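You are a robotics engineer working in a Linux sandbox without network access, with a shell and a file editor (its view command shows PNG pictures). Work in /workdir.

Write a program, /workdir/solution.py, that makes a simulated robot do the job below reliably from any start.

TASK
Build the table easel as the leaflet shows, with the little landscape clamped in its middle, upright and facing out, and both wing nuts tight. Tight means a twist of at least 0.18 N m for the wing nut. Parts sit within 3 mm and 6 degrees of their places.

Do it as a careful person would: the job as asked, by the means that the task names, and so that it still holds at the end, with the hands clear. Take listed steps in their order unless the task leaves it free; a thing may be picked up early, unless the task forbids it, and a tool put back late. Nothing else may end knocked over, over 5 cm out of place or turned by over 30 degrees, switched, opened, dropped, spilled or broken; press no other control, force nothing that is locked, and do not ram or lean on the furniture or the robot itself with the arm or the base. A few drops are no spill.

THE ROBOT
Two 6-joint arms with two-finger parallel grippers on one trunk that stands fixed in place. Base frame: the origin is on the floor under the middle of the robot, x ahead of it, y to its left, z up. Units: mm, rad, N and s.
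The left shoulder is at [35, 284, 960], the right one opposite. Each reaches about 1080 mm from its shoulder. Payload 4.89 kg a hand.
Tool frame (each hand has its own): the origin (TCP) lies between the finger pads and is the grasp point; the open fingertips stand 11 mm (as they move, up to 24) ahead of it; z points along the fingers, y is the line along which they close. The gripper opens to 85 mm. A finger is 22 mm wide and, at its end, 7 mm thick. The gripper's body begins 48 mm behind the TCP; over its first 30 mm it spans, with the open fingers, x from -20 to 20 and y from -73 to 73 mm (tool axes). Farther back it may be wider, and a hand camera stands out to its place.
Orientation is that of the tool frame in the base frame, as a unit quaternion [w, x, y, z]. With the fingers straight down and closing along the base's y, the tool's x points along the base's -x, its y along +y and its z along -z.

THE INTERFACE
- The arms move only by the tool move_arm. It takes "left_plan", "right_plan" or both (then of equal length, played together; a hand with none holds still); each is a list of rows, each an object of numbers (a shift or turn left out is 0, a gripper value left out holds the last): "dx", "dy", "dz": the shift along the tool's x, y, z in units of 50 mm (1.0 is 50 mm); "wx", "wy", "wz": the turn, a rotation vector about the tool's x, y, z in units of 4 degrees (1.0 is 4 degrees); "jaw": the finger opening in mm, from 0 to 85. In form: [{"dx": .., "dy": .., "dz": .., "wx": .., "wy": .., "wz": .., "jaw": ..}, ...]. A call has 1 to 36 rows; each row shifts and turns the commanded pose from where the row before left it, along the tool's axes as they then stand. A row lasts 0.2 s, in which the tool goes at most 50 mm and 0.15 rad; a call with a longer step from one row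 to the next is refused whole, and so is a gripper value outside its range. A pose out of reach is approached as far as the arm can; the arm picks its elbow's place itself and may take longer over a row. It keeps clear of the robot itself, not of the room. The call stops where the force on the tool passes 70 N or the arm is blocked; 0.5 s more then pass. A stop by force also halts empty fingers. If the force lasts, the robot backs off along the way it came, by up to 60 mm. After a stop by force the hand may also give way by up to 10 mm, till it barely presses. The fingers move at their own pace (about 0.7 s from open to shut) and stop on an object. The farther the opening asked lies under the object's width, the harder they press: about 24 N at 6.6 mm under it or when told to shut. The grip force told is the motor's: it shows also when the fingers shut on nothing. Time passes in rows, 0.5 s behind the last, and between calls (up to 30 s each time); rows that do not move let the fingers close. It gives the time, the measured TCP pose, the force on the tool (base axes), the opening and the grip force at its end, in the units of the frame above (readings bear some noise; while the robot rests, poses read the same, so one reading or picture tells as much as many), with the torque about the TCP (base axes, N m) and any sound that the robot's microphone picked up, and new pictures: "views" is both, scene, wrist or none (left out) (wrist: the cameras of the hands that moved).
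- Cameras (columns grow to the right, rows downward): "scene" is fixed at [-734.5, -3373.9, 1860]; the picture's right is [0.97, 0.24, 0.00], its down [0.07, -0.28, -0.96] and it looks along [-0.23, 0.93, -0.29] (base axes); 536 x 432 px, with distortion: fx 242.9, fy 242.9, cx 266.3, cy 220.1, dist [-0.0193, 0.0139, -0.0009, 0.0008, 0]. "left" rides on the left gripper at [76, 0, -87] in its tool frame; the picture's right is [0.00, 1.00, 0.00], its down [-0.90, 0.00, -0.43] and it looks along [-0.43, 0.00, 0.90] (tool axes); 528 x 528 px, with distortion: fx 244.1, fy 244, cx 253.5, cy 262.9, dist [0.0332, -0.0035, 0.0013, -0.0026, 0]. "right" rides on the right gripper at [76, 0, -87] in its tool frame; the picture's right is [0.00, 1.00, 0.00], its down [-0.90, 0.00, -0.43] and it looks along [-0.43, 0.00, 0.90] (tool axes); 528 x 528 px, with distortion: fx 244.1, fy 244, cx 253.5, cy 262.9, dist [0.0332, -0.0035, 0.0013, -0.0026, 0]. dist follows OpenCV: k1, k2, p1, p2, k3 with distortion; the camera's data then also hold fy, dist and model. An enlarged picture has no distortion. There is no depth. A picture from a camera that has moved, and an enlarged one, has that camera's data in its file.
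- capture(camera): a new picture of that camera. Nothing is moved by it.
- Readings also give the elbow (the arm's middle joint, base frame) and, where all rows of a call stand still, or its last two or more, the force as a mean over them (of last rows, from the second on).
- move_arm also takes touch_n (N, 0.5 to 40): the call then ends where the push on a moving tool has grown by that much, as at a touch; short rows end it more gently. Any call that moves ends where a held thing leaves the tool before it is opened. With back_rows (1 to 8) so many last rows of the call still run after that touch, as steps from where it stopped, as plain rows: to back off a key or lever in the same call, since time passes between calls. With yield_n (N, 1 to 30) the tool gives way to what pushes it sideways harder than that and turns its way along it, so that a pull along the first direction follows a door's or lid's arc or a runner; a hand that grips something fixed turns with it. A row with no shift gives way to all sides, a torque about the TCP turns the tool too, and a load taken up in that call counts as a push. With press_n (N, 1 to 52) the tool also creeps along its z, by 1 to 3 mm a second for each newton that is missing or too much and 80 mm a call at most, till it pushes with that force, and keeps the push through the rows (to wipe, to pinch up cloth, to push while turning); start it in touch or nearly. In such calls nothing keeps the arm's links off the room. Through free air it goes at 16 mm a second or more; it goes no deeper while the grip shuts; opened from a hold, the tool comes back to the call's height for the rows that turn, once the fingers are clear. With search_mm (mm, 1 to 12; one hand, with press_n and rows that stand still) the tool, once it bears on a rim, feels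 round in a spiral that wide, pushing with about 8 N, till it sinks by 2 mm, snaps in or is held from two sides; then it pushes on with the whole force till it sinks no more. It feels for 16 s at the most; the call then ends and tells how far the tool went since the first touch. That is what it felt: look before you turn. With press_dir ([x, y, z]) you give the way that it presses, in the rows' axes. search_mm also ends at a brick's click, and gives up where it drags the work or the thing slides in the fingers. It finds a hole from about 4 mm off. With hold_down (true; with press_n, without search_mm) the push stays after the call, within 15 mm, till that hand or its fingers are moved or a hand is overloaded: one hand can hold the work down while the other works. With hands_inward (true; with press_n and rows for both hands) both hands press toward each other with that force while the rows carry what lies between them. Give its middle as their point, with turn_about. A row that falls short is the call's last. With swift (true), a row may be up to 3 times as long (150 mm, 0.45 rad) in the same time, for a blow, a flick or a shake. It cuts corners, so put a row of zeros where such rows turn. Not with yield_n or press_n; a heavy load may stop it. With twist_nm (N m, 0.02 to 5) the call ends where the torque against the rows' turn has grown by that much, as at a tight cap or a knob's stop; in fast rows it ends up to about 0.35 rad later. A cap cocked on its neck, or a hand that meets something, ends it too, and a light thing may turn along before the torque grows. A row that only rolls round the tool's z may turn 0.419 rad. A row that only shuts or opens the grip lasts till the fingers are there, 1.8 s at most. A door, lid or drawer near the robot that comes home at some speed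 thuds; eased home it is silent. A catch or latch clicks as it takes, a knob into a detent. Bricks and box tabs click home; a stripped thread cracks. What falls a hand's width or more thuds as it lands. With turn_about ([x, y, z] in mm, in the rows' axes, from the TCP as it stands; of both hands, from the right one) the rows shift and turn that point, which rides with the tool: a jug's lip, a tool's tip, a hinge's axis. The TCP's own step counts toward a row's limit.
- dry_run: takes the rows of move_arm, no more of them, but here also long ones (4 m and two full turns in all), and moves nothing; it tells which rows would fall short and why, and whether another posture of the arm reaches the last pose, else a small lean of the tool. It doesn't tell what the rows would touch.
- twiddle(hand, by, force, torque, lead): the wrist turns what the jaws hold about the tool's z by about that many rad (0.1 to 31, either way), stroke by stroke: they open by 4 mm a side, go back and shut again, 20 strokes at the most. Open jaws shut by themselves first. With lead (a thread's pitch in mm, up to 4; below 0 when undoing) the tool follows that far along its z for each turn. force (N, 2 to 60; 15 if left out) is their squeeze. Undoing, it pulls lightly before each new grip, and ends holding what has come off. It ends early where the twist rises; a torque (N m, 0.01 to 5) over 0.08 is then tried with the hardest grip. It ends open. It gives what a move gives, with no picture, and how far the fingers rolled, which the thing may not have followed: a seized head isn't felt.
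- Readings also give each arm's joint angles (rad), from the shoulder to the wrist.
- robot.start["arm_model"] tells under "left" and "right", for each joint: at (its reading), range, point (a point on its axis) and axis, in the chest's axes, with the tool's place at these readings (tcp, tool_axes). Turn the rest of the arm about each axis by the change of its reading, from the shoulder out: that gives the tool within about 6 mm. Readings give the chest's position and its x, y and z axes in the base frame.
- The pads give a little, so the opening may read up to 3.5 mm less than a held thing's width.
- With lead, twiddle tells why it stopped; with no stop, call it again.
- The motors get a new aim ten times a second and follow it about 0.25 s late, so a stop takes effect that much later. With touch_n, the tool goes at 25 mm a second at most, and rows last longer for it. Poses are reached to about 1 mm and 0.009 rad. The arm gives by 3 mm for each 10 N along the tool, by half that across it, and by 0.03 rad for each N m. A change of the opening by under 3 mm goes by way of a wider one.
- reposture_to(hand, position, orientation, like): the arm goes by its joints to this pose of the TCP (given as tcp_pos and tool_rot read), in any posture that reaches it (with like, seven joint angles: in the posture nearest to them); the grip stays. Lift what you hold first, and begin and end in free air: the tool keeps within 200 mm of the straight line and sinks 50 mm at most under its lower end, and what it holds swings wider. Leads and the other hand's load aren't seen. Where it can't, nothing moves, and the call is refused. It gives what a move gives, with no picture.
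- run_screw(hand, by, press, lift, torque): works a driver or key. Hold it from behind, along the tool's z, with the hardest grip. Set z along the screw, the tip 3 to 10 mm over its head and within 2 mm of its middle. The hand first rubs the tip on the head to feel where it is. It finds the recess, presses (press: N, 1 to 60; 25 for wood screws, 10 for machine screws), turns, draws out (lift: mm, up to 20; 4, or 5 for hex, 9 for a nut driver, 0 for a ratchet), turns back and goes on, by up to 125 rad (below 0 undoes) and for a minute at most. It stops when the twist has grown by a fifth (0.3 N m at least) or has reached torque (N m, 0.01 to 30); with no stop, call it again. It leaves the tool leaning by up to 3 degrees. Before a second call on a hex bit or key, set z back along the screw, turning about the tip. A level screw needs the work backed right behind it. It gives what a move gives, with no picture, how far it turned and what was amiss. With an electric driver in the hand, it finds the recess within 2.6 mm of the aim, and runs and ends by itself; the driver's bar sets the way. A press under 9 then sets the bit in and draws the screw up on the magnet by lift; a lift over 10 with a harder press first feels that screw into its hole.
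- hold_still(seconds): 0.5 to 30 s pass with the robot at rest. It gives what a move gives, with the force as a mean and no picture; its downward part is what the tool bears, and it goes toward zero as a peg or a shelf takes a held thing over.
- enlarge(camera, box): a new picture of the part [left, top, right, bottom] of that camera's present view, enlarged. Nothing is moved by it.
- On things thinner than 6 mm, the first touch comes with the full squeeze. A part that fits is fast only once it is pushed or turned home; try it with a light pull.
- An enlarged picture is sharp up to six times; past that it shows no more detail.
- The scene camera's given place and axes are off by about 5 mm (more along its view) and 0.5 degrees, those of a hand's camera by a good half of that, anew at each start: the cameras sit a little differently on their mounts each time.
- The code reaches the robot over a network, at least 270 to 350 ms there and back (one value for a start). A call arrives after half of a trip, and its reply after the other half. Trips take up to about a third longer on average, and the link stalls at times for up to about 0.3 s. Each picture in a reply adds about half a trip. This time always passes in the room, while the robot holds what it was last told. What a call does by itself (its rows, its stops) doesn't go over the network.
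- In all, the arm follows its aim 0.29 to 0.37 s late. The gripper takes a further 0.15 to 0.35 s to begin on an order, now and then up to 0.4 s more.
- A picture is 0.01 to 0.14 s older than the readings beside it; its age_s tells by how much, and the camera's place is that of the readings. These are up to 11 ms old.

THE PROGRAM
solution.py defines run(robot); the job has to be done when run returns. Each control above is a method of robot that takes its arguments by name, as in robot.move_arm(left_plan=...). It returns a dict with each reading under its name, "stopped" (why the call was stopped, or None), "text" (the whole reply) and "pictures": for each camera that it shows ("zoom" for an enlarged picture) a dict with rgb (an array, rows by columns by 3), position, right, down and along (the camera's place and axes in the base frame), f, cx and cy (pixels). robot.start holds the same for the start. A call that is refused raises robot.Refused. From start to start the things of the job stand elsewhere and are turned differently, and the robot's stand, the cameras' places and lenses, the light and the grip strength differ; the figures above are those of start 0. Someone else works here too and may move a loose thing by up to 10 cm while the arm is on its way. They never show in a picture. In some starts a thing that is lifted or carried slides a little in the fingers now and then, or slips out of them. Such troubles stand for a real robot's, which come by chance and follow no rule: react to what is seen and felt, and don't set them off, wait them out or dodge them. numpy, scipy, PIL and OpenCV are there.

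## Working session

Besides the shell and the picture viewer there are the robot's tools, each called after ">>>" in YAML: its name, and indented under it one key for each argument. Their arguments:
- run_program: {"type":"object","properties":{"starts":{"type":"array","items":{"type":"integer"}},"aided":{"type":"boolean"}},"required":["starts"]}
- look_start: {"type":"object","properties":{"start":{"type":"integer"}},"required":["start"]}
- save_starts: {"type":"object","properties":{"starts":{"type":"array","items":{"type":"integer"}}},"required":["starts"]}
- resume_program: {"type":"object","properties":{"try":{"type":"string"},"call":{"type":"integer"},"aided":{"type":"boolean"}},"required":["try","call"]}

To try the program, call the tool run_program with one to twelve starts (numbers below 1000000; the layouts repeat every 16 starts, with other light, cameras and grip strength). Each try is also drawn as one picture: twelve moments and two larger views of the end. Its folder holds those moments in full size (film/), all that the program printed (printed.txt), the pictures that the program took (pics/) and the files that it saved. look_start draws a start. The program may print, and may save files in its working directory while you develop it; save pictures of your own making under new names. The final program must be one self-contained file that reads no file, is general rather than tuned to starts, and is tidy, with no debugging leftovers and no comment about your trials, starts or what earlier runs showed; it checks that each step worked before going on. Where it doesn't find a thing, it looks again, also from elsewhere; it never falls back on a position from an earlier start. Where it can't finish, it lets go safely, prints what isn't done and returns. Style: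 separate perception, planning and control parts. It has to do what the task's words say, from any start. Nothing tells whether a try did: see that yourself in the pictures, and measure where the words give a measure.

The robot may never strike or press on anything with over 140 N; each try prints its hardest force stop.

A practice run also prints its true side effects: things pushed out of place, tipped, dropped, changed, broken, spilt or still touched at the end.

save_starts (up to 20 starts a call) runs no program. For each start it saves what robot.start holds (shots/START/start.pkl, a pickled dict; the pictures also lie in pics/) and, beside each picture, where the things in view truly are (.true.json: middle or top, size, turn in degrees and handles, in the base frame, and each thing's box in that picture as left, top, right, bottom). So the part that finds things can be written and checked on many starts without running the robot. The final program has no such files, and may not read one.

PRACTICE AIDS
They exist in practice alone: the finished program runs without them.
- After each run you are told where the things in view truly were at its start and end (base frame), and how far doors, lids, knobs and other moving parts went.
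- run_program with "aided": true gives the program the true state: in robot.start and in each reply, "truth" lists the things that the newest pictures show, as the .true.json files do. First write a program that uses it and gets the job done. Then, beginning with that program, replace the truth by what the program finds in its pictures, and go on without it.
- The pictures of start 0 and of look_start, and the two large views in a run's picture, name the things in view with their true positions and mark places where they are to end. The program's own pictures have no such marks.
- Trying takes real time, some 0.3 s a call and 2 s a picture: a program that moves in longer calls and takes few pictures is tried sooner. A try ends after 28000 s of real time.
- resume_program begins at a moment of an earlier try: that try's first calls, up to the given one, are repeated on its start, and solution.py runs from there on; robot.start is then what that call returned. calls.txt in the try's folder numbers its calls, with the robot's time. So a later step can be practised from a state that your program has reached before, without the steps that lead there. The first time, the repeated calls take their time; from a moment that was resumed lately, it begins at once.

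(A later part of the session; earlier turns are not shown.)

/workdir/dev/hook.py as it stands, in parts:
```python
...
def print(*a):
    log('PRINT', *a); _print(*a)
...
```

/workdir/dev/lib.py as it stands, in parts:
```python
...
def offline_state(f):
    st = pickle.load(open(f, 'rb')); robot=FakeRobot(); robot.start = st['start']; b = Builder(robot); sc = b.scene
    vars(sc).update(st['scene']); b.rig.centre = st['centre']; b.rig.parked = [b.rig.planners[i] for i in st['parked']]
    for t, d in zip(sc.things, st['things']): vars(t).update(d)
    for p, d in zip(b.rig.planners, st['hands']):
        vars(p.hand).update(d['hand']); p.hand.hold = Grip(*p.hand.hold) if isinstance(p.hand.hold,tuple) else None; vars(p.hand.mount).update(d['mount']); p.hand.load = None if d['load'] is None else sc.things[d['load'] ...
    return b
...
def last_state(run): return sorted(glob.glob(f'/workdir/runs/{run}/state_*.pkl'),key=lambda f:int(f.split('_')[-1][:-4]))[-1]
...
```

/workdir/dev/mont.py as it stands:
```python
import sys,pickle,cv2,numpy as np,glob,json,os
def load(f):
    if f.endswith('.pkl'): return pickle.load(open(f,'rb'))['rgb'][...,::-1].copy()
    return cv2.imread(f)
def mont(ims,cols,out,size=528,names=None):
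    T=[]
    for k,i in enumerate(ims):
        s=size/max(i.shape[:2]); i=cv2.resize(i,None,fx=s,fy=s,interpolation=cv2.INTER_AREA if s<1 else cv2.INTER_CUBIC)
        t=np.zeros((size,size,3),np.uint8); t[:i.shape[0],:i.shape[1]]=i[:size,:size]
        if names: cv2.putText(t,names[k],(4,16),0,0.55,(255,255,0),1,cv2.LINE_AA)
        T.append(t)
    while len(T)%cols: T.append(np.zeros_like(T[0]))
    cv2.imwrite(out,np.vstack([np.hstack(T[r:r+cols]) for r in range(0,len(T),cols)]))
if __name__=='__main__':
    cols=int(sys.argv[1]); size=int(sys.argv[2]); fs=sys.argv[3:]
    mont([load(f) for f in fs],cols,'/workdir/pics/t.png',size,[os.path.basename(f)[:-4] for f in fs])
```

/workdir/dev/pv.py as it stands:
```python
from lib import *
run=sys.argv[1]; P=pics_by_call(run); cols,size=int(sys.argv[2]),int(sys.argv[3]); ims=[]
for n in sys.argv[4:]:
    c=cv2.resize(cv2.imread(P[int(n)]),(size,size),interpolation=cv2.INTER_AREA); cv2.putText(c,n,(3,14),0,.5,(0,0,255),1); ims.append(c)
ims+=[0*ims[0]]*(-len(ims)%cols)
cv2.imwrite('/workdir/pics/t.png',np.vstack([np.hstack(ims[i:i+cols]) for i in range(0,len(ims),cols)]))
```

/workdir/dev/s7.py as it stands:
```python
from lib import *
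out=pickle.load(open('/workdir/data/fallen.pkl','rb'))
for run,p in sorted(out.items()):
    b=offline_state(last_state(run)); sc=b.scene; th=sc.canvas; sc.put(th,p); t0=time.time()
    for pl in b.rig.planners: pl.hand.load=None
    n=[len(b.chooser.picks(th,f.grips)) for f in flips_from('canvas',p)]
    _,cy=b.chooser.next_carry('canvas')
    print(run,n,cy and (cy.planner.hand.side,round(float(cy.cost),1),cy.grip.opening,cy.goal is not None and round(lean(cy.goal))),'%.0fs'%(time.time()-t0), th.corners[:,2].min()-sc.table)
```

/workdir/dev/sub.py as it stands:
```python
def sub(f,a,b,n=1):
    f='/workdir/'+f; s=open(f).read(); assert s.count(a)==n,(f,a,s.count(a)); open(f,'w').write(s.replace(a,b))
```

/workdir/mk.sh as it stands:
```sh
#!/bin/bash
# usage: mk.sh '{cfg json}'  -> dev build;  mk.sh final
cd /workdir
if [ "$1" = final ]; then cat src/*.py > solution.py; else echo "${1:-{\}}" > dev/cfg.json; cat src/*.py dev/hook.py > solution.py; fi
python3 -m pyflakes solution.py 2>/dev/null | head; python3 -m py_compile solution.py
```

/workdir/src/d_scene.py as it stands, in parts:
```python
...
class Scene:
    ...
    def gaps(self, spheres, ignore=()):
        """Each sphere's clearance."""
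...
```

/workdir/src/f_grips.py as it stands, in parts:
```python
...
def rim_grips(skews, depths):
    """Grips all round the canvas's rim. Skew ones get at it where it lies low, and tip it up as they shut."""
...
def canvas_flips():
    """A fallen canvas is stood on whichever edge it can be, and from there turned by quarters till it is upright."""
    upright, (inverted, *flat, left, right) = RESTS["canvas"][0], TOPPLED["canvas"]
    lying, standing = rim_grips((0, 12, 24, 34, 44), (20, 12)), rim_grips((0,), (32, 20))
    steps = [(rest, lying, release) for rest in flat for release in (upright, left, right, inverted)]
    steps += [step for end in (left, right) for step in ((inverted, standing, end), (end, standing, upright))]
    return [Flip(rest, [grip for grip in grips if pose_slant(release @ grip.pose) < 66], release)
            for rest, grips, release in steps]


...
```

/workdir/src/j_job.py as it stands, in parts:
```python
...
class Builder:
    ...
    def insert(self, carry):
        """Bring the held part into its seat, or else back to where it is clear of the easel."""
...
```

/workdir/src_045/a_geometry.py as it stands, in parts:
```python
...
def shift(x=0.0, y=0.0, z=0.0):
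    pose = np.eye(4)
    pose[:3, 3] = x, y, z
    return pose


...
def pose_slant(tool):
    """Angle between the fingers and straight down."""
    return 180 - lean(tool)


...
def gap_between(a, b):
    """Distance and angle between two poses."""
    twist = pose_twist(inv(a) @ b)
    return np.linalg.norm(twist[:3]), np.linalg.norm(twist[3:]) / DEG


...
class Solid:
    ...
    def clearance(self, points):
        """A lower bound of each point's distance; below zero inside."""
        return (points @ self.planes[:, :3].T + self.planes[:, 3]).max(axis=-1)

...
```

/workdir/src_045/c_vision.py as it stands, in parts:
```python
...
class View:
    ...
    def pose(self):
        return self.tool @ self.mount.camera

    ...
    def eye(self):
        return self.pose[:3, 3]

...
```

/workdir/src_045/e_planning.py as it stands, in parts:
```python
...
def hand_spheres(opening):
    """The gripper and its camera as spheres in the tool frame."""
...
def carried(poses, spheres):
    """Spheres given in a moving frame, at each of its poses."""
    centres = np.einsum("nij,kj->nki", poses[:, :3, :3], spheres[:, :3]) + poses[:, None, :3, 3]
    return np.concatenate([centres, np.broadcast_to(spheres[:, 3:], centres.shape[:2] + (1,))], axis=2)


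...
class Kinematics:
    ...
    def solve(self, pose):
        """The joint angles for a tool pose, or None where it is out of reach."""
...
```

>>> run_program:
  starts: [182,183,184,185,186,187,188,189,190,191,192,193]
  aided: true

```text
start 182: the program ran to its end; ended at 298 s after 111 calls; force stops 0; side effects: none; picture: runs/046_start182/film.png
truly, at the start (base frame, mm): easel base middle [700.0, 43.0, 741.0], turned -49.0 degrees; easel upright middle [522.0, 101.0, 727.0], turned -47.0 degrees; easel upright middle [511.0, 196.0, 727.0], turned -50.0 degrees; dark easel ledge middle [570.0, -55.0, 735.0], turned -52.0 degrees; little landscape middle [909.0, -76.0, 791.0], turned -26.0 degrees; pale easel clamp middle [791.0, -173.0, 732.0], turned -44.0 degrees; head rail middle [719.0, -233.0, 727.0], turned 144.0 degrees; wing nut middle [563.0, -169.0, 729.0], turned 2.0 degrees; wing nut middle [867.0, -304.0, 729.0], turned -24.0 degrees; leaflet middle [905.0, 209.0, 853.0], turned -57.0 degrees
truly, at the end (base frame, mm): easel base middle [698.0, 41.0, 741.0], turned -49.0 degrees; easel upright middle [662.0, 81.0, 860.0], turned -49.0 degrees; easel upright middle [734.0, -1.0, 860.0], turned -49.0 degrees; dark easel ledge middle [692.0, 34.0, 797.0], turned -49.0 degrees; little landscape middle [682.0, 26.0, 862.0], turned -49.0 degrees; pale easel clamp middle [791.0, -173.0, 732.0], turned -44.0 degrees; head rail middle [719.0, -233.0, 727.0], turned 144.0 degrees; wing nut middle [563.0, -169.0, 729.0], turned 2.0 degrees; wing nut middle [867.0, -304.0, 729.0], turned -24.0 degrees
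The easel is built.
calls 111 cpu 42 real 312

start 183: the program ran to its end; ended at 472 s after 170 calls; force stops 0; side effects: none; picture: runs/046_start183/film.png
truly, at the start (base frame, mm): easel base middle [684.0, 37.0, 741.0], turned -51.0 degrees; easel upright middle [552.0, 126.0, 727.0], turned -46.0 degrees; easel upright middle [523.0, 215.0, 727.0], turned -51.0 degrees; dark easel ledge middle [469.0, -66.0, 735.0], turned -45.0 degrees; little landscape middle [910.0, -64.0, 791.0], turned -44.0 degrees; pale easel clamp middle [857.0, -172.0, 732.0], turned -61.0 degrees; head rail middle [695.0, -171.0, 727.0], turned -141.0 degrees; wing nut middle [555.0, -13.0, 729.0], turned -41.0 degrees; wing nut middle [775.0, -228.0, 729.0], turned -28.0 degrees; brass thumb nut middle [829.0, -349.0, 735.0], turned -45.0 degrees; leaflet middle [908.0, 179.0, 853.0], turned -38.0 degrees; brass thumb nut middle [866.0, -387.0, 735.0], turned -45.0 degrees
truly, at the end (base frame, mm): easel base middle [684.0, 37.0, 741.0], turned -50.0 degrees; easel upright middle [648.0, 79.0, 859.0], turned -50.0 degrees; easel upright middle [719.0, -5.0, 859.0], turned -50.0 degrees; dark easel ledge middle [677.0, 31.0, 797.0], turned -50.0 degrees; little landscape middle [667.0, 25.0, 863.0], turned -50.0 degrees; pale easel clamp middle [857.0, -172.0, 732.0], turned -61.0 degrees; head rail middle [695.0, -171.0, 727.0], turned -141.0 degrees; wing nut middle [555.0, -13.0, 729.0], turned -44.0 degrees; wing nut middle [775.0, -228.0, 729.0], turned -28.0 degrees
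the canvas slipped out of the fingers
The easel is built.
calls 170 cpu 76 real 468

start 184: the program ran to its end; ended at 724 s after 254 calls; force stops 0; side effects: none; picture: runs/046_start184/film.png
truly, at the start (base frame, mm): easel base middle [524.0, -506.0, 741.0], turned -91.0 degrees; easel upright middle [448.0, -367.0, 727.0], turned -90.0 degrees; easel upright middle [481.0, -297.0, 727.0], turned -99.0 degrees; dark easel ledge middle [325.0, -508.0, 735.0], turned 108.0 degrees; little landscape middle [578.0, -719.0, 791.0], turned -89.0 degrees; pale easel clamp middle [474.0, -724.0, 732.0], turned 87.0 degrees; head rail middle [377.0, -763.0, 727.0], turned -99.0 degrees; wing nut middle [316.0, -820.0, 729.0], turned 18.0 degrees; wing nut middle [302.0, -720.0, 729.0], turned 124.0 degrees; leaflet middle [774.0, -478.0, 853.0], turned -78.0 degrees; tall glass middle [798.0, 351.0, 975.0], turned -90.0 degrees
truly, at the end (base frame, mm): easel base middle [524.0, -506.0, 741.0], turned -90.0 degrees; easel upright middle [523.0, -561.0, 859.0], turned 90.0 degrees; easel upright middle [524.0, -451.0, 859.0], turned -90.0 degrees; dark easel ledge middle [515.0, -506.0, 797.0], turned -90.0 degrees; little landscape middle [503.0, -505.0, 862.0], turned -90.0 degrees; pale easel clamp middle [474.0, -724.0, 732.0], turned 87.0 degrees; head rail middle [377.0, -763.0, 727.0], turned -99.0 degrees; wing nut middle [316.0, -820.0, 729.0], turned 18.0 degrees; wing nut middle [302.0, -720.0, 729.0], turned 124.0 degrees
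the canvas slipped out of the fingers
The easel is built.
calls 254 cpu 113 real 629

start 185: the program ran to its end; ended at 497 s after 176 calls; force stops 0; side effects: none; picture: runs/046_start185/film.png
truly, at the start (base frame, mm): easel base middle [682.0, 34.0, 741.0], turned 31.0 degrees; easel upright middle [520.0, 90.0, 727.0], turned -42.0 degrees; easel upright middle [493.0, 146.0, 727.0], turned -44.0 degrees; dark easel ledge middle [545.0, -105.0, 735.0], turned -42.0 degrees; little landscape middle [934.0, -92.0, 791.0], turned -40.0 degrees; pale easel clamp middle [860.0, -176.0, 732.0], turned 126.0 degrees; head rail middle [780.0, -218.0, 727.0], turned -47.0 degrees; wing nut middle [719.0, -320.0, 729.0], turned -54.0 degrees; wing nut middle [652.0, -208.0, 729.0], turned 111.0 degrees; brass thumb nut middle [829.0, -349.0, 735.0], turned -45.0 degrees; brass thumb nut middle [866.0, -387.0, 735.0], turned -45.0 degrees; leaflet middle [874.0, 175.0, 853.0], turned -45.0 degrees; fittings board middle [885.0, -406.0, 728.0], turned -45.0 degrees; fibre washer middle [903.0, -424.0, 739.0], turned -45.0 degrees; orange oil study middle [965.0, -348.0, 776.0], turned -45.0 degrees; fibre washer middle [938.0, -459.0, 739.0], turned -45.0 degrees
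truly, at the end (base frame, mm): easel base middle [683.0, 30.0, 741.0], turned 31.0 degrees; easel upright middle [730.0, 59.0, 859.0], turned 31.0 degrees; easel upright middle [636.0, 2.0, 859.0], turned 31.0 degrees; dark easel ledge middle [679.0, 37.0, 797.0], turned -149.0 degrees; little landscape middle [672.0, 48.0, 862.0], turned -149.0 degrees; pale easel clamp middle [860.0, -176.0, 732.0], turned 126.0 degrees; head rail middle [780.0, -219.0, 727.0], turned -47.0 degrees; wing nut middle [719.0, -320.0, 729.0], turned -54.0 degrees; wing nut middle [649.0, -210.0, 729.0], turned 117.0 degrees
the canvas slipped out of the fingers
The easel is built.
calls 176 cpu 68 real 434

start 186: the program ran to its end; ended at 431 s after 155 calls; force stops 0; side effects: none; picture: runs/046_start186/film.png
truly, at the start (base frame, mm): easel base middle [691.0, 38.0, 741.0], turned -36.0 degrees; easel upright middle [544.0, 121.0, 727.0], turned -46.0 degrees; easel upright middle [544.0, 223.0, 727.0], turned -41.0 degrees; dark easel ledge middle [555.0, -95.0, 735.0], turned 140.0 degrees; little landscape middle [930.0, -62.0, 791.0], turned -38.0 degrees; pale easel clamp middle [812.0, -142.0, 732.0], turned -45.0 degrees; head rail middle [777.0, -249.0, 727.0], turned -65.0 degrees; wing nut middle [835.0, -65.0, 729.0], turned -88.0 degrees; wing nut middle [656.0, -247.0, 729.0], turned 67.0 degrees; brass thumb nut middle [829.0, -349.0, 735.0], turned -45.0 degrees; leaflet middle [904.0, 210.0, 853.0], turned -42.0 degrees; brass thumb nut middle [866.0, -387.0, 735.0], turned -45.0 degrees; fittings board middle [885.0, -406.0, 728.0], turned -45.0 degrees; fibre washer middle [903.0, -424.0, 739.0], turned -45.0 degrees
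truly, at the end (base frame, mm): easel base middle [691.0, 42.0, 741.0], turned -36.0 degrees; easel upright middle [645.0, 73.0, 860.0], turned 144.0 degrees; easel upright middle [735.0, 9.0, 860.0], turned -36.0 degrees; dark easel ledge middle [685.0, 35.0, 797.0], turned -36.0 degrees; little landscape middle [677.0, 24.0, 862.0], turned -36.0 degrees; pale easel clamp middle [812.0, -142.0, 732.0], turned -45.0 degrees; head rail middle [777.0, -249.0, 727.0], turned -65.0 degrees; wing nut middle [835.0, -65.0, 729.0], turned -88.0 degrees; wing nut middle [656.0, -247.0, 729.0], turned 67.0 degrees
the canvas slipped out of the fingers
The easel is built.
calls 155 cpu 56 real 437

start 187: the program ran to its end; ended at 807 s after 264 calls; force stops 0; side effects: none; picture: runs/046_start187/film.png
truly, at the start (base frame, mm): easel base middle [449.0, -446.0, 741.0], turned -88.0 degrees; easel upright middle [401.0, -296.0, 727.0], turned -89.0 degrees; easel upright middle [460.0, -232.0, 727.0], turned -89.0 degrees; dark easel ledge middle [245.0, -440.0, 735.0], turned -88.0 degrees; little landscape middle [596.0, -621.0, 791.0], turned -80.0 degrees; pale easel clamp middle [458.0, -716.0, 732.0], turned -76.0 degrees; head rail middle [317.0, -714.0, 727.0], turned -104.0 degrees; wing nut middle [319.0, -595.0, 729.0], turned 161.0 degrees; wing nut middle [231.0, -733.0, 729.0], turned 144.0 degrees; fibre washer middle [289.0, -938.0, 739.0], turned -90.0 degrees; brass thumb nut middle [289.0, -886.0, 735.0], turned -90.0 degrees; fibre washer middle [289.0, -988.0, 739.0], turned -90.0 degrees; orange oil study middle [386.0, -928.0, 776.0], turned -90.0 degrees; brass thumb nut middle [289.0, -833.0, 735.0], turned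 -90.0 degrees; fittings board middle [289.0, -913.0, 728.0], turned -90.0 degrees; green oil study middle [422.0, -928.0, 776.0], turned -90.0 degrees
truly, at the end (base frame, mm): easel base middle [449.0, -447.0, 741.0], turned -88.0 degrees; easel upright middle [447.0, -392.0, 860.0], turned -88.0 degrees; easel upright middle [451.0, -502.0, 860.0], turned 92.0 degrees; dark easel ledge middle [441.0, -448.0, 797.0], turned -88.0 degrees; little landscape middle [428.0, -447.0, 862.0], turned -88.0 degrees; pale easel clamp middle [458.0, -716.0, 732.0], turned -76.0 degrees; head rail middle [317.0, -714.0, 727.0], turned -104.0 degrees; wing nut middle [319.0, -595.0, 729.0], turned 161.0 degrees; wing nut middle [231.0, -733.0, 729.0], turned 144.0 degrees
the canvas slipped out of the fingers
no hand can get at the canvas
no hand can get at the canvas
no hand can get at the canvas
no hand can get at the canvas
The easel is built.
calls 264 cpu 167 real 723

start 188: the program ran to its end; ended at 564 s after 187 calls; force stops 0; side effects: none; picture: runs/046_start188/film.png
truly, at the start (base frame, mm): easel base middle [687.0, 57.0, 741.0], turned -41.0 degrees; easel upright middle [544.0, 123.0, 727.0], turned -44.0 degrees; easel upright middle [553.0, 218.0, 727.0], turned -46.0 degrees; dark easel ledge middle [589.0, -88.0, 735.0], turned -40.0 degrees; little landscape middle [955.0, -35.0, 791.0], turned -48.0 degrees; pale easel clamp middle [867.0, -150.0, 732.0], turned -48.0 degrees; head rail middle [762.0, -221.0, 727.0], turned -42.0 degrees; wing nut middle [734.0, -307.0, 729.0], turned -133.0 degrees; wing nut middle [845.0, -39.0, 729.0], turned -38.0 degrees; leaflet middle [914.0, 223.0, 853.0], turned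 -47.0 degrees
truly, at the end (base frame, mm): easel base middle [690.0, 64.0, 741.0], turned -41.0 degrees; easel upright middle [732.0, 27.0, 859.0], turned -41.0 degrees; easel upright middle [649.0, 99.0, 859.0], turned 139.0 degrees; dark easel ledge middle [684.0, 57.0, 797.0], turned -41.0 degrees; little landscape middle [903.0, -15.0, 750.0], turned -76.0 degrees; pale easel clamp middle [863.0, -154.0, 732.0], turned -44.0 degrees; head rail middle [762.0, -221.0, 727.0], turned -42.0 degrees; wing nut middle [734.0, -307.0, 729.0], turned -133.0 degrees; wing nut middle [833.0, -49.0, 729.0], turned -97.0 degrees
the canvas slipped out of the fingers
no hand can get at the canvas
no hand can get at the canvas
no hand can get at the canvas
no hand can get at the canvas
no hand can get at the canvas
no hand can get at the canvas
the canvas could not be mounted
Not done: canvas not mounted
calls 187 cpu 158 real 628

start 189: the program ran to its end; ended at 372 s after 135 calls; force stops 0; side effects: none; picture: runs/046_start189/film.png
truly, at the start (base frame, mm): easel base middle [707.0, 46.0, 741.0], turned 32.0 degrees; easel upright middle [560.0, 125.0, 727.0], turned -43.0 degrees; easel upright middle [445.0, 139.0, 727.0], turned -46.0 degrees; dark easel ledge middle [582.0, -123.0, 735.0], turned -41.0 degrees; little landscape middle [942.0, -66.0, 791.0], turned -33.0 degrees; pale easel clamp middle [825.0, -163.0, 732.0], turned -46.0 degrees; head rail middle [745.0, -244.0, 727.0], turned -49.0 degrees; wing nut middle [704.0, -284.0, 729.0], turned -158.0 degrees; wing nut middle [750.0, -368.0, 729.0], turned -27.0 degrees; leaflet middle [875.0, 243.0, 853.0], turned -40.0 degrees; brass thumb nut middle [829.0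, -349.0, 735.0], turned -45.0 degrees; brass thumb nut middle [866.0, -387.0, 735.0], turned -45.0 degrees
truly, at the end (base frame, mm): easel base middle [711.0, 42.0, 741.0], turned 31.0 degrees; easel upright middle [663.0, 14.0, 859.0], turned 31.0 degrees; easel upright middle [758.0, 71.0, 859.0], turned 31.0 degrees; dark easel ledge middle [706.0, 49.0, 797.0], turned -149.0 degrees; little landscape middle [699.0, 60.0, 863.0], turned -149.0 degrees; pale easel clamp middle [825.0, -163.0, 732.0], turned -46.0 degrees; head rail middle [745.0, -244.0, 727.0], turned -49.0 degrees; wing nut middle [704.0, -284.0, 729.0], turned -158.0 degrees; wing nut middle [750.0, -368.0, 729.0], turned -27.0 degrees
the canvas slipped out of the fingers
The easel is built.
calls 135 cpu 51 real 344

start 190: the program ran to its end; ended at 627 s after 202 calls; force stops 0; side effects: none; picture: runs/046_start190/film.png
truly, at the start (base frame, mm): easel base middle [425.0, -508.0, 741.0], turned 104.0 degrees; easel upright middle [370.0, -347.0, 727.0], turned -90.0 degrees; easel upright middle [315.0, -295.0, 727.0], turned -91.0 degrees; dark easel ledge middle [262.0, -606.0, 735.0], turned -90.0 degrees; little landscape middle [484.0, -735.0, 791.0], turned -90.0 degrees; pale easel clamp middle [365.0, -787.0, 732.0], turned -116.0 degrees; head rail middle [548.0, -734.0, 727.0], turned 98.0 degrees; wing nut middle [188.0, -663.0, 729.0], turned 102.0 degrees; wing nut middle [183.0, -767.0, 729.0], turned -65.0 degrees; brass thumb nut middle [239.0, -936.0, 735.0], turned -90.0 degrees; brass thumb nut middle [239.0, -883.0, 735.0], turned -90.0 degrees; orange oil study middle [336.0, -978.0, 776.0], turned -90.0 degrees; fibre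 washer middle [239.0, -988.0, 739.0], turned -90.0 degrees; fittings board middle [239.0, -963.0, 728.0], turned -90.0 degrees; green oil study middle [372.0, -978.0, 776.0], turned -90.0 degrees; fibre washer middle [239.0, -1038.0, 739.0], turned -90.0 degrees
truly, at the end (base frame, mm): easel base middle [426.0, -507.0, 741.0], turned 104.0 degrees; easel upright middle [440.0, -561.0, 859.0], turned 104.0 degrees; easel upright middle [413.0, -454.0, 859.0], turned 104.0 degrees; dark easel ledge middle [418.0, -510.0, 797.0], turned -76.0 degrees; little landscape middle [285.0, -548.0, 728.0], turned -51.0 degrees; pale easel clamp middle [365.0, -787.0, 732.0], turned -116.0 degrees; head rail middle [548.0, -734.0, 727.0], turned 98.0 degrees; wing nut middle [188.0, -663.0, 729.0], turned 102.0 degrees; wing nut middle [183.0, -767.0, 729.0], turned -65.0 degrees
the canvas slipped out of the fingers
no hand can get at the canvas
no hand can get at the canvas
no hand can get at the canvas
no hand can get at the canvas
no hand can get at the canvas
no hand can get at the canvas
the canvas could not be mounted
Not done: canvas not mounted
calls 202 cpu 170 real 649

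start 191: the program ran to its end; ended at 450 s after 170 calls; force stops 0; side effects: none; picture: runs/046_start191/film.png
truly, at the start (base frame, mm): easel base middle [476.0, -500.0, 741.0], turned -90.0 degrees; easel upright middle [415.0, -353.0, 727.0], turned -88.0 degrees; easel upright middle [402.0, -277.0, 727.0], turned -87.0 degrees; dark easel ledge middle [283.0, -529.0, 735.0], turned -69.0 degrees; little landscape middle [568.0, -762.0, 791.0], turned -81.0 degrees; pale easel clamp middle [457.0, -715.0, 732.0], turned -116.0 degrees; head rail middle [237.0, -752.0, 727.0], turned 79.0 degrees; wing nut middle [335.0, -742.0, 729.0], turned -59.0 degrees; wing nut middle [426.0, -839.0, 729.0], turned -103.0 degrees; brass thumb nut middle [289.0, -936.0, 735.0], turned -90.0 degrees; brass thumb nut middle [289.0, -883.0, 735.0], turned -90.0 degrees; fibre washer middle [289.0, -988.0, 739.0], turned -90.0 degrees; orange oil study middle [386.0, -978.0, 776.0], turned -90.0 degrees; fittings board middle [289.0, -963.0, 728.0], turned -90.0 degrees; fibre washer middle [289.0, -1038.0, 739.0], turned -90.0 degrees; green oil study middle [422.0, -978.0, 776.0], turned -90.0 degrees
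truly, at the end (base frame, mm): easel base middle [478.0, -502.0, 741.0], turned -90.0 degrees; easel upright middle [478.0, -557.0, 860.0], turned 90.0 degrees; easel upright middle [477.0, -447.0, 860.0], turned 90.0 degrees; dark easel ledge middle [469.0, -502.0, 797.0], turned -90.0 degrees; little landscape middle [456.0, -502.0, 862.0], turned -90.0 degrees; pale easel clamp middle [457.0, -715.0, 732.0], turned -116.0 degrees; head rail middle [237.0, -752.0, 727.0], turned 79.0 degrees; wing nut middle [335.0, -742.0, 729.0], turned -59.0 degrees; wing nut middle [426.0, -839.0, 729.0], turned -103.0 degrees
the canvas slipped out of the fingers
The easel is built.
calls 170 cpu 65 real 454

start 192: the program ran to its end; ended at 508 s after 175 calls; force stops 0; side effects: none; picture: runs/046_start192/film.png
truly, at the start (base frame, mm): easel base middle [694.0, 40.0, 741.0], turned -40.0 degrees; easel upright middle [537.0, 112.0, 727.0], turned -49.0 degrees; easel upright middle [448.0, 138.0, 727.0], turned -44.0 degrees; dark easel ledge middle [562.0, -71.0, 735.0], turned -30.0 degrees; little landscape middle [897.0, -72.0, 791.0], turned -56.0 degrees; pale easel clamp middle [802.0, -156.0, 732.0], turned -43.0 degrees; head rail middle [703.0, -225.0, 727.0], turned -51.0 degrees; wing nut middle [898.0, -264.0, 729.0], turned 57.0 degrees; wing nut middle [902.0, -197.0, 729.0], turned 46.0 degrees; brass thumb nut middle [829.0, -349.0, 735.0], turned -45.0 degrees; leaflet middle [886.0, 231.0, 853.0], turned -47.0 degrees; brass thumb nut middle [866.0, -387.0, 735.0], turned -45.0 degrees; fittings board middle [885.0, -406.0, 728.0], turned -45.0 degrees; orange oil study middle [965.0, -348.0, 776.0], turned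 -45.0 degrees; fibre washer middle [903.0, -424.0, 739.0], turned -45.0 degrees
truly, at the end (base frame, mm): easel base middle [691.0, 39.0, 741.0], turned -41.0 degrees; easel upright middle [649.0, 75.0, 859.0], turned -42.0 degrees; easel upright middle [732.0, 2.0, 860.0], turned -42.0 degrees; dark easel ledge middle [685.0, 33.0, 797.0], turned -42.0 degrees; little landscape middle [677.0, 23.0, 863.0], turned -42.0 degrees; pale easel clamp middle [802.0, -156.0, 732.0], turned -43.0 degrees; head rail middle [703.0, -225.0, 727.0], turned -51.0 degrees; wing nut middle [898.0, -264.0, 729.0], turned 57.0 degrees; wing nut middle [902.0, -197.0, 729.0], turned 46.0 degrees
the canvas slipped out of the fingers
The easel is built.
calls 175 cpu 71 real 465

start 193: the program ran to its end; ended at 420 s after 142 calls; force stops 0; side effects: none; picture: runs/046_start193/film.png
truly, at the start (base frame, mm): easel base middle [667.0, 28.0, 741.0], turned -50.0 degrees; easel upright middle [521.0, 99.0, 727.0], turned -44.0 degrees; easel upright middle [504.0, 183.0, 727.0], turned -41.0 degrees; dark easel ledge middle [562.0, -115.0, 735.0], turned -48.0 degrees; little landscape middle [864.0, -86.0, 791.0], turned -42.0 degrees; pale easel clamp middle [847.0, -191.0, 732.0], turned -47.0 degrees; head rail middle [748.0, -216.0, 727.0], turned -44.0 degrees; wing nut middle [827.0, 75.0, 729.0], turned 33.0 degrees; wing nut middle [694.0, -271.0, 729.0], turned 174.0 degrees; leaflet middle [896.0, 240.0, 853.0], turned -39.0 degrees; brass thumb nut middle [829.0, -349.0, 735.0], turned -45.0 degrees; brass thumb nut middle [866.0, -386.0, 735.0], turned -45.0 degrees; fittings board middle [885.0, -406.0, 728.0], turned -45.0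 degrees; orange oil study middle [965.0, -348.0, 776.0], turned -45.0 degrees; fibre washer middle [903.0, -423.0, 739.0], turned -45.0 degrees; green oil study middle [990.0, -322.0, 776.0], turned -45.0 degrees
truly, at the end (base frame, mm): easel base middle [662.0, 27.0, 741.0], turned -50.0 degrees; easel upright middle [697.0, -15.0, 860.0], turned -50.0 degrees; easel upright middle [627.0, 69.0, 860.0], turned -50.0 degrees; dark easel ledge middle [655.0, 22.0, 797.0], turned -50.0 degrees; little landscape middle [645.0, 14.0, 862.0], turned -50.0 degrees; pale easel clamp middle [847.0, -191.0, 732.0], turned -47.0 degrees; head rail middle [748.0, -216.0, 727.0], turned -44.0 degrees; wing nut middle [827.0, 75.0, 729.0], turned 33.0 degrees; wing nut middle [694.0, -271.0, 729.0], turned 174.0 degrees
the canvas slipped out of the fingers
The easel is built.
calls 142 cpu 61 real 426
```

```bash
cd /workdir && for s in 183 184 185 186 187 188 189 191 192 193; do echo "== $s"; sed -n '/DROPPING/,$p' runs/046_start$s/log.txt | grep -E 'PRINT|next_carry|suspects|turn_canvas cpu . True|truth landscape|> sight' | uniq -c | sed 's/array//g; s/  */ /g' | cut -c1-150 | head -22; done
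```

```text
== 183
 1 PRINT the canvas slipped out of the fingers
 1 truth landscape [566.0, -58.0, 741.0] yaw -76.0 tilt 90 foot 720.0
 1 < suspects cpu 8 [(0.79, ([503.8, -72.9, 742.2]), 90), (0.48, ([667.7, 31.7, 745.3]), 6), (0.41, ([ 546.4, -302.2, 709.7]), 63)]
 1 < suspects cpu 7 [(0.64, ([504.1, -72.9, 741.9]), 90), (0.51, ([ 503.3, -286.4, 808.4]), 133), (0.43, ([509.2, -99.1, 816.2]), 88)]
 1 < next_carry cpu 4 canvas right cost 21.8 slant 47 open 41 lean 90 RELAY [481.2 41.4 809.9] lean 90
 1 < turn_canvas cpu 0 True
 1 < next_carry cpu 2 canvas right cost 4.3 slant 45 open 24 lean 90 RELAY [492. 109.5 720.2] lean 0
 1 < next_carry cpu 1 canvas right cost 2.4 slant 0 open 32.0 lean 0 
 1 > sight
 1 truth landscape [667.0, 25.0, 863.0] yaw -50.0 tilt 1 foot 797.0
 1 PRINT The easel is built.
 1 PRINT calls 170 cpu 76 real 468
== 184
 1 PRINT the canvas slipped out of the fingers
 1 truth landscape [518.0, -710.0, 751.0] yaw -89.0 tilt 87 foot 739.0
 1 < suspects cpu 10 [(0.75, ([ 452.9, -711. , 755.1]), 93), (0.4, ([ 479.2, -779.6, 730.1]), 90), (0.21, ([ 423.9, -802.3, 706. ]), 5)]
 1 < suspects cpu 8 [(0.66, ([ 452.4, -710.2, 754.8]), 93), (0.49, ([ 599.2, -805. , 746.3]), 0), (0.24, ([ 327.1, -711. , 730.8]), 79)]
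 1 < next_carry cpu 2 canvas right cost 13.8 slant 49 open 42 lean 93 RELAY [ 507.9 -345.5 720.5] lean 0
 1 < turn_canvas cpu 0 True
 1 < next_carry cpu 2 canvas right cost 23.4 slant 0 open 24 lean 180 RELAY [ 419.9 -741.5 850. ] lean 180
 1 < next_carry cpu 2 canvas right cost 17.9 slant 45 open 24 lean 180 RELAY [ 321.5 -533.7 810.2] lean 90
 1 < suspects cpu 9 [(0.35, ([ 509.6, -543.3, 724. ]), 10), (0.19, ([ 423. , -516.1, 740.5]), 0), (0.3, ([ 491.6, -492.1, 726.5]), 0)]
 1 < suspects cpu 5 [(0.28, ([ 434.5, -424.1, 808.3]), 89), (0.15, ([ 512.5, -559.9, 746. ]), 20), (0.14, ([ 427.2, -424.6, 810.2]), 90)]
 1 < suspects cpu 15 [(0.85, ([ 387.4, -419.3, 810.2]), 90), (0.37, ([ 466.1, -1033. , 810.2]), 90), (0.31, ([ 542.1, -947.7, 740.5]), 0)]
 1 < suspects cpu 8 [(0.94, ([ 323.3, -531.6, 811.2]), 90), (0.31, ([ 330.3, -522.3, 719.2]), 3), (0.17, ([ 238.2, -515.9, 740.5]), 0)]
 1 < next_carry cpu 1 canvas right cost 4.6 slant 45 open 24 lean 90 RELAY [ 375.9 -543.5 720.5] lean 0
 1 < next_carry cpu 1 canvas right cost 2.7 slant 0 open 32.0 lean 0 
 1 > sight
 1 truth landscape [503.0, -505.0, 862.0] yaw -90.0 tilt 1 foot 797.0
 1 PRINT The easel is built.
 1 PRINT calls 254 cpu 113 real 629
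== 185
 1 PRINT the canvas slipped out of the fingers
 1 truth landscape [702.0, -158.0, 745.0] yaw -50.0 tilt 101 foot 720.0
 1 < suspects cpu 9 [(0.79, ([ 651.4, -198.2, 731.2]), 80), (0.45, ([ 873.6, -183.3, 723.2]), 7), (0.43, ([811.4, -0.4, 716.9]), 10)]
 1 < suspects cpu 8 [(0.78, ([ 651.7, -198.2, 731.1]), 79), (0.4, ([ 681.6, -144.1, 808.7]), 90), (0.36, ([ 764.9, -164.5, 738.6]), 0)]
 1 < next_carry cpu 2 canvas right cost 10.0 slant 35 open 50 lean 79 RELAY [489.5 35.3 718.6] lean 0
 1 < turn_canvas cpu 0 True
 1 < next_carry cpu 2 canvas right cost 17.9 slant 45 open 24 lean 180 RELAY [567.7 -85.1 808.3] lean 90
 1 < next_carry cpu 1 canvas right cost 6.1 slant 45 open 24 lean 90 RELAY [489.5 35.3 718.6] lean 0
 1 < next_carry cpu 1 canvas right cost 2.4 slant 0 open 32.0 lean 0 
 1 > sight
 1 truth landscape [672.0, 48.0, 862.0] yaw -149.0 tilt 1 foot 797.0
 1 PRINT The easel is built.
 1 PRINT calls 176 cpu 68 real 434
== 186
 1 PRINT the canvas slipped out of the fingers
 1 truth landscape [928.0, -59.0, 791.0] yaw -37.0 tilt 0 foot 726.0
 1 < suspects cpu 7 [(0.94, ([927. , -58.3, 727. ]), 0), (0.33, ([865. , -9.1, 721. ]), 0), (0.41, ([ 902. , -110.2, 741. ]), 0)]
 1 < next_carry cpu 2 canvas right cost 5.8 slant 15 open 32.0 lean 0 RELAY [608. -83.7 721. ] lean 0
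 1 < next_carry cpu 1 canvas right cost 2.4 slant 0 open 32.0 lean 0 
 1 > sight
 1 truth landscape [677.0, 24.0, 862.0] yaw -36.0 tilt 2 foot 797.0
 1 PRINT The easel is built.
 1 PRINT calls 155 cpu 56 real 437
== 187
 1 PRINT the canvas slipped out of the fingers
 1 truth landscape [306.0, -453.0, 739.0] yaw -88.0 tilt 100 foot 720.0
 1 < suspects cpu 8 [(0.73, ([ 243.1, -455.4, 727.9]), 81), (0.57, ([ 442.9, -453.2, 703.5]), 7), (0.36, ([ 425.2, -527.2, 805.7]), 91)]
 1 < suspects cpu 8 [(0.78, ([ 242.6, -454.9, 727.8]), 80), (0.6, ([ 96.4, -488.3, 798.2]), 131), (0.23, ([ 112.4, -490.4, 740.9]), 96)]
 1 < next_carry cpu 2 None
 1 < suspects cpu 9 [(0.62, ([ 241.8, -454.6, 725.2]), 77), (0.5, ([ 389. , -457. , 719.6]), 17), (0.44, ([ 189.6, -472.4, 716.1]), 10)]
 1 < suspects cpu 7 [(0.78, ([ 242.6, -455. , 728.2]), 81), (0.23, ([ 336.8, -398.6, 809.5]), 90), (0.17, ([ 388. , -470.7, 728.5]), 8)]
 1 PRINT no hand can get at the canvas
 1 < next_carry cpu 2 None
 1 < suspects cpu 9 [(0.62, ([ 241.7, -454.8, 724.9]), 77), (0.41, ([ 377.7, -472.7, 751.2]), 17), (0.22, ([ 412. , -447.3, 719.8]), 0)]
 1 < suspects cpu 7 [(0.7, ([ 242.4, -454.9, 728.2]), 81), (0.23, ([ 369.1, -476.7, 739.8]), 0), (0.31, ([ 263.8, -392.1, 809.5]), 90)]
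 1 PRINT no hand can get at the canvas
 1 < next_carry cpu 2 None
 1 < suspects cpu 9 [(0.63, ([ 241.9, -454.9, 726.2]), 79), (0.42, ([ 431.2, -476.1, 732.8]), 7), (0.22, ([ 232.1, -473.7, 729.2]), 9)]
 1 < suspects cpu 6 [(0.77, ([ 242.5, -455. , 728.4]), 81), (0.41, ([ 367.5, -525.5, 817.6]), 94), (0.2, ([ 286.8, -515.1, 809.5]), 90)]
 1 PRINT no hand can get at the canvas
 1 < next_carry cpu 2 canvas right cost 25.9 slant 47 open 42 lean 81 RELAY [ 509.6 -596.6 809.5] lean 90
 1 < next_carry cpu 2 None
 1 < suspects cpu 9 [(0.78, ([ 242.9, -455. , 727.7]), 81), (0.2, ([ 355.6, -519.6, 721.6]), 13), (0.27, ([ 427.1, -522.2, 719.8]), 0)]
 1 < suspects cpu 7 [(0.76, ([ 242.6, -455.1, 728. ]), 80), (0.62, ([ 96.7, -443.7, 798.6]), 131), (0.38, ([ 296.7, -316.9, 810.5]), 93)]
 1 PRINT no hand can get at the canvas
 1 < next_carry cpu 2 canvas right cost 25.9 slant 47 open 42 lean 80 RELAY [ 509.6 -596.6 809.5] lean 90
== 188
 1 PRINT the canvas slipped out of the fingers
 1 truth landscape [903.0, -15.0, 750.0] yaw -76.0 tilt 80 foot 720.0
 1 < suspects cpu 9 [(0.95, ([841.6, -28.8, 739.9]), 80), (0.5, ([848.3, -32.9, 747.3]), 3), (0.34, ([907. , 108.3, 727.7]), 9)]
 1 < suspects cpu 6 [(0.97, ([841.9, -28.6, 739.3]), 80), (0.46, ([ 774.6, -125.7, 735.7]), 10), (0.33, ([929.4, -7.9, 741. ]), 0)]
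 1 < next_carry cpu 2 None
 1 < suspects cpu 9 [(0.98, ([841.7, -28.8, 739.5]), 80), (0.41, ([748.6, 31.4, 810.1]), 90), (0.26, ([873.1, 119.9, 817.5]), 96)]
 1 < suspects cpu 6 [(0.98, ([842. , -28.5, 739.4]), 80), (0.45, ([ 775. , -125.3, 735.4]), 11), (0.29, ([903. , 7.6, 810.7]), 90)]
 1 PRINT no hand can get at the canvas
 1 < next_carry cpu 2 None
 1 < suspects cpu 9 [(0.97, ([841.8, -28.8, 739.9]), 80), (0.27, ([866.1, 9.6, 723. ]), 10), (0.22, ([907.2, 106.2, 726.5]), 6)]
 1 < suspects cpu 6 [(0.98, ([842. , -28.4, 739.2]), 80), (0.44, ([ 783.6, -113.3, 723.7]), 9), (0.25, ([889.4, -5.4, 810.7]), 90)]
 1 PRINT no hand can get at the canvas
 1 < next_carry cpu 2 None
 1 < suspects cpu 8 [(0.97, ([841.6, -29. , 740. ]), 80), (0.42, ([836.3, -30.6, 722.8]), 4), (0.28, ([898.6, 29. , 710.6]), 17)]
 1 < suspects cpu 5 [(0.99, ([842. , -28.5, 739.7]), 80), (0.43, ([ 775.1, -124.1, 735.4]), 10), (0.42, ([ 792.3, -101.2, 721. ]), 11)]
 1 PRINT no hand can get at the canvas
 1 < next_carry cpu 2 None
 1 < suspects cpu 8 [(0.97, ([841.5, -28.6, 739.7]), 80), (0.4, ([830.1, -34.1, 726.4]), 3), (0.23, ([906.4, 107.1, 726.2]), 6)]
 1 < suspects cpu 5 [(0.98, ([842.1, -28.6, 739.4]), 80), (0.43, ([ 787.3, -108.6, 717.7]), 9), (0.22, ([ 757.5, -125.7, 810.7]), 90)]
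 1 PRINT no hand can get at the canvas
 1 < next_carry cpu 2 None
 1 < suspects cpu 9 [(0.96, ([841.5, -28.8, 739.7]), 80), (0.4, ([749.1, 33.1, 808.1]), 90), (0.39, ([898.1, 18.4, 714.9]), 10)]
== 189
 1 PRINT the canvas slipped out of the fingers
 1 truth landscape [942.0, -65.0, 791.0] yaw -32.0 tilt 0 foot 726.0
 1 < suspects cpu 6 [(0.96, ([942.7, -64.7, 726.9]), 0), (0.36, ([ 980. , -107.5, 740.9]), 0), (0.3, ([786.9, 36.3, 810.6]), 90)]
 1 < next_carry cpu 1 canvas right cost 5.1 slant 30 open 32.0 lean 0 RELAY [497.2 70.3 720.9] lean 0
 1 < next_carry cpu 1 canvas right cost 2.4 slant 0 open 32.0 lean 0 
 1 > sight
 1 truth landscape [699.0, 60.0, 863.0] yaw -149.0 tilt 1 foot 797.0
 1 PRINT The easel is built.
 1 PRINT calls 135 cpu 51 real 344
== 191
 1 PRINT the canvas slipped out of the fingers
 1 truth landscape [624.0, -679.0, 758.0] yaw -92.0 tilt 79 foot 738.0
 1 < suspects cpu 10 [(0.92, ([ 561.2, -677.5, 745.9]), 78), (0.49, ([ 569. , -740.6, 708.6]), 10), (0.41, ([ 587.4, -740.4, 739.6]), 0)]
 1 < suspects cpu 8 [(0.92, ([ 561.1, -676.7, 746.3]), 79), (0.35, ([ 677.3, -612.6, 715.5]), 1), (0.2, ([ 661.7, -587. , 750.4]), 3)]
 1 < next_carry cpu 3 canvas right cost 9.3 slant 39 open 50 lean 79 RELAY [ 286.3 -738.1 719.6] lean 0
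 1 < next_carry cpu 1 canvas right cost 2.4 slant 0 open 32.0 lean 0 
 1 > sight
 1 truth landscape [456.0, -502.0, 862.0] yaw -90.0 tilt 2 foot 797.0
 1 PRINT The easel is built.
 1 PRINT calls 170 cpu 65 real 454
== 192
 1 PRINT the canvas slipped out of the fingers
 1 truth landscape [844.0, -48.0, 783.0] yaw -80.0 tilt 55 foot 737.0
 1 < suspects cpu 9 [(0.74, ([791.7, -56.8, 820.3]), 125), (0.25, ([ 612.8, -373.5, 824.3]), 133), (0.24, ([ 636.2, -367.6, 716.4]), 59)]
 1 < suspects cpu 8 [(0.77, ([792. , -56.5, 820.7]), 125), (0.26, ([691.9, 51.9, 817.9]), 94), (0.34, ([794.5, 36.8, 739.5]), 7)]
 1 < next_carry cpu 5 canvas right cost 19.9 slant 54 open 29 lean 125 RELAY [479.5 6.3 810.3] lean 90
 1 < turn_canvas cpu 0 True
 1 < next_carry cpu 2 canvas right cost 4.3 slant 45 open 24 lean 90 RELAY [479.7 89.3 720.6] lean 0
 1 < next_carry cpu 1 canvas right cost 2.4 slant 0 open 32.0 lean 0 
 1 > sight
 1 truth landscape [677.0, 23.0, 863.0] yaw -42.0 tilt 1 foot 797.0
 1 PRINT The easel is built.
 1 PRINT calls 175 cpu 71 real 465
== 193
 1 PRINT the canvas slipped out of the fingers
 1 truth landscape [819.0, -109.0, 785.0] yaw -41.0 tilt 0 foot 720.0
 1 < suspects cpu 10 [(0.5, ([ 818.4, -108.3, 719.8]), 0), (0.36, ([ 939.9, -266.1, 725.6]), 0), (0.26, ([ 971.6, -204.6, 719.6]), 0)]
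 1 < suspects cpu 4 [(0.85, ([ 818.5, -109. , 719.6]), 0), (0.23, ([ 860.5, -188.6, 725.6]), 0), (0.22, ([816.1, -4.2, 809.3]), 90)]
 1 < next_carry cpu 1 canvas right cost 2.4 slant 0 open 32.0 lean 0 
 1 > sight
 1 truth landscape [647.0, 12.0, 862.0] yaw -50.0 tilt 2 foot 797.0
 1 truth landscape [645.0, 14.0, 862.0] yaw -50.0 tilt 2 foot 797.0
 1 PRINT The easel is built.
 1 PRINT calls 142 cpu 61 real 426
```

```bash
cd /workdir/dev && export OMP_NUM_THREADS=1; cat > s8.py <<'E'
from lib import *
out=pickle.load(open('/workdir/data/fallen.pkl','rb'))
for r in ('046_start188','046_start190'): out[r]=offline_state(last_state(r)).scene.canvas.pose
pickle.dump(out,open('/workdir/data/fallen.pkl','wb'))
G=rim_grips((0,12,24,34,44,54),(20,12,8))
for run in ('046_start188','043_start131','043_start138','043_start139'):
    p=out[run]; b=offline_state(last_state(run)); sc=b.scene; th=sc.canvas; th.pose=p; R=[]
    for g,pl in itertools.product(G,b.rig.planners):
        tool=p@g.tip@g.pose
        if pose_slant(tool)>80: continue
        sp=carried(np.array([tool,tool@shift(z=-20),tool@shift(z=-45)]),hand_spheres(g.opening))
        low=(sp[...,2]-sp[...,3]).min()-sc.table; gap=sc.gaps(sp,[th,'table']).min(); q=pl.arm.solve(tool)
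        if q is None: continue
        arm=pl.clearance(q,hand_spheres(g.opening),[th,'table'],True)[0]
        R.append((round(float(min(low+2,gap,arm)),1),round(float(low),1),round(float(gap),1),round(float(arm),1),pl.hand.side,round(pose_slant(tool)),round(gap_between(g.tip,np.eye(4))[1]),g.opening,g.pose[:3,3].round().tolist()))
    print(run); [print('  ',r) for r in sorted(R,reverse=True)[:6]]
E
python3 s8.py; tail -5 ../runs/046_start188/calls.txt; python3 pv.py 046_start188 3 500 182 184 180
```

```text
046_start188
   (5.2, 16.6, 15.3, 5.2, 'left', 31, 54, 46, [-92.0, 0.0, 39.0])
   (5.2, 16.6, 12.7, 5.2, 'left', 31, 54, 46, [-92.0, 0.0, 39.0])
   (5.2, 13.3, 13.5, 5.2, 'left', 31, 54, 52, [-87.0, 0.0, 39.0])
   (5.2, 13.3, 13.0, 5.2, 'left', 31, 54, 52, [-87.0, 0.0, 39.0])
   (5.0, 6.9, 15.2, 5.0, 'left', 31, 54, 63, [-76.0, 0.0, 39.0])
   (5.0, 6.9, 8.1, 5.0, 'left', 31, 54, 63, [-76.0, 0.0, 39.0])
043_start131
   (1.8, -0.2, 20.6, 20.6, 'right', 37, 54, 46, [92.0, 0.0, 90.0])
   (1.8, -0.2, 20.6, 20.6, 'left', 37, 54, 46, [92.0, 0.0, 90.0])
   (1.8, -0.2, 14.5, 14.5, 'right', 37, 54, 46, [92.0, 0.0, 90.0])
   (1.8, -0.2, 14.5, 14.5, 'left', 37, 54, 46, [92.0, 0.0, 90.0])
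   (1.0, -1.0, 19.8, 19.8, 'right', 46, 44, 38, [97.0, 0.0, 90.0])
   (1.0, -1.0, 19.8, 19.8, 'left', 46, 44, 38, [97.0, 0.0, 90.0])
043_start138
   (7.9, 14.4, 7.9, 7.9, 'right', 35, 54, 46, [-87.0, 0.0, 127.0])
   (7.9, 14.4, 7.9, 7.9, 'right', 35, 54, 46, [-87.0, 0.0, 127.0])
   (7.7, 13.5, 7.7, 7.7, 'right', 45, 44, 38, [-91.0, 0.0, 131.0])
   (7.7, 13.5, 7.7, 7.7, 'right', 45, 44, 38, [-91.0, 0.0, 131.0])
   (7.1, 11.2, 7.1, 7.1, 'right', 35, 54, 52, [-84.0, 0.0, 124.0])
   (7.1, 11.2, 7.1, 7.1, 'right', 35, 54, 52, [-84.0, 0.0, 124.0])
043_start139
   (2.3, 0.3, 21.7, 21.7, 'left', 37, 54, 46, [92.0, 0.0, 90.0])
   (2.3, 0.3, 13.0, 13.0, 'left', 37, 54, 46, [92.0, 0.0, 90.0])
   (1.5, -0.5, 19.0, 19.0, 'right', 46, 44, 38, [97.0, 0.0, 90.0])
   (1.5, -0.5, 19.0, 19.0, 'right', 46, 44, 38, [97.0, 0.0, 90.0])
   (1.5, -0.5, 19.0, 19.0, 'left', 46, 44, 38, [97.0, 0.0, 90.0])
   (1.5, -0.5, 19.0, 19.0, 'left', 46, 44, 38, [97.0, 0.0, 90.0])
183 548.7 s move_arm
184 549.0 s enlarge
185 556.2 s move_arm
186 556.5 s capture
187 563.9 s move_arm
```

```bash
cd /workdir && python3 - <<'E'
import sys; sys.path.insert(0,'/workdir/dev')
from sub import sub
sub('src/f_grips.py',"rim_grips((0, 12, 24, 34, 44), (20, 12))","rim_grips((0, 12, 24, 34, 44, 54, 60), (20, 12, 7))")
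E
cd dev; export OMP_NUM_THREADS=1; python3 s7.py | cut -c1-70; ls ../runs/046_start188/state* ../runs/043_start139/state* ../runs/043_start131/state*; cd ..; ./mk.sh '{"until":"canvas","state":"/workdir/runs/046_start188/state_187.pkl"}'
```

```text
041_start118 [8, 8, 0, 6] ('right', 10.4, 35, 0) 8s 24.18092941491068
041_start119 [8, 8, 0, 0] ('right', 8.3, 41, 0) 11s 0.2632141537295638
041_start122 [0, 0, 4, 8] ('right', 25.1, 50, 90) 6s 15.01589632736397
041_start123 [8, 8, 8, 0] ('right', 5.5, 24, 0) 7s -1.2476641801482629
041_start124 [] ('left', 2.4, 32.0, False) 1s -0.430973115849838
041_start126 [0, 0, 8, 8] ('right', 29.1, 42, 180) 5s -0.2176124506594
041_start127 [0, 0, 2, 8] ('right', 30.3, 42, 180) 5s -0.4532892946751
041_start129 [0, 5, 0, 8] ('right', 26.8, 34, 180) 6s -0.2239025872386
043_start131 [0, 0, 8, 0] ('right', 27.5, 37, 90) 5s 0.544243294402349
043_start135 [] ('right', 2.4, 32.0, False) 1s 14.645138959639326
043_start136 [0, 8, 0, 8] ('right', 22.8, 42, 90) 6s 0.191312085872255
043_start137 [0, 0, 0, 0] None 8s -0.8542340920123479
043_start138 [4, 0, 0, 0] ('right', 11.9, 63, 0) 6s 19.831576488412566
043_start139 [0, 2, 5, 0] ('right', 27.9, 37, 90) 5s -0.91273004007632
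043_start142 [0, 0, 0, 4] ('right', 30.1, 50, 180) 4s -0.5550875927581
046_start188 [0, 8, 2, 0] ('left', 25.1, 61, 90) 5s -0.195021457823486
046_start190 [0, 0, 0, 0] None 4s -0.19476793269359405
../runs/043_start131/state_122.pkl
../runs/043_start131/state_144.pkl
../runs/043_start131/state_45.pkl
../runs/043_start131/state_64.pkl
../runs/043_start131/state_89.pkl
../runs/043_start139/state_111.pkl
../runs/043_start139/state_133.pkl
../runs/043_start139/state_29.pkl
../runs/043_start139/state_48.pkl
../runs/043_start139/state_78.pkl
../runs/046_start188/state_103.pkl
../runs/046_start188/state_187.pkl
../runs/046_start188/state_30.pkl
../runs/046_start188/state_49.pkl
../runs/046_start188/state_85.pkl
```

>>> resume_program:
  try: "046_start188"
  call: 187
  aided: true

```text
start 188: the program ran to its end; ended at 792 s after 84 calls; force stops 0; side effects: none; picture: runs/047_start188/film.png
truly, at the start (base frame, mm): easel base middle [687.0, 57.0, 741.0], turned -41.0 degrees; easel upright middle [544.0, 123.0, 727.0], turned -44.0 degrees; easel upright middle [553.0, 218.0, 727.0], turned -46.0 degrees; dark easel ledge middle [589.0, -88.0, 735.0], turned -40.0 degrees; little landscape middle [955.0, -35.0, 791.0], turned -48.0 degrees; pale easel clamp middle [867.0, -150.0, 732.0], turned -48.0 degrees; head rail middle [762.0, -221.0, 727.0], turned -42.0 degrees; wing nut middle [734.0, -307.0, 729.0], turned -133.0 degrees; wing nut middle [845.0, -39.0, 729.0], turned -38.0 degrees; leaflet middle [914.0, 223.0, 853.0], turned -47.0 degrees
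truly, at the end (base frame, mm): easel base middle [690.0, 64.0, 741.0], turned -41.0 degrees; easel upright middle [732.0, 27.0, 860.0], turned -41.0 degrees; easel upright middle [648.0, 99.0, 860.0], turned 139.0 degrees; dark easel ledge middle [684.0, 57.0, 797.0], turned -41.0 degrees; little landscape middle [675.0, 48.0, 862.0], turned -41.0 degrees; pale easel clamp middle [863.0, -159.0, 732.0], turned -41.0 degrees; head rail middle [762.0, -221.0, 727.0], turned -42.0 degrees; wing nut middle [734.0, -307.0, 729.0], turned -133.0 degrees; wing nut middle [833.0, -49.0, 729.0], turned -97.0 degrees
The easel is built.
calls 271 cpu 30 real 125
```

```bash
cd /workdir && python3 - <<'E'
import pickle
st=pickle.load(open('runs/043_start139/state_133.pkl','rb')); print([h['load'] for h in st['hands']], st['things'][1]['pose'], st['scene'].keys())
E
tail -1 runs/043_start139/calls.txt; ./mk.sh '{"until":"canvas","state":"/workdir/runs/043_start139/state_133.pkl"}'
```

```text
[None, None] None dict_keys(['headroom', 'table', 'clutter', 'patch', 'holder_empty', 'wall'])
133 371.3 s capture
```

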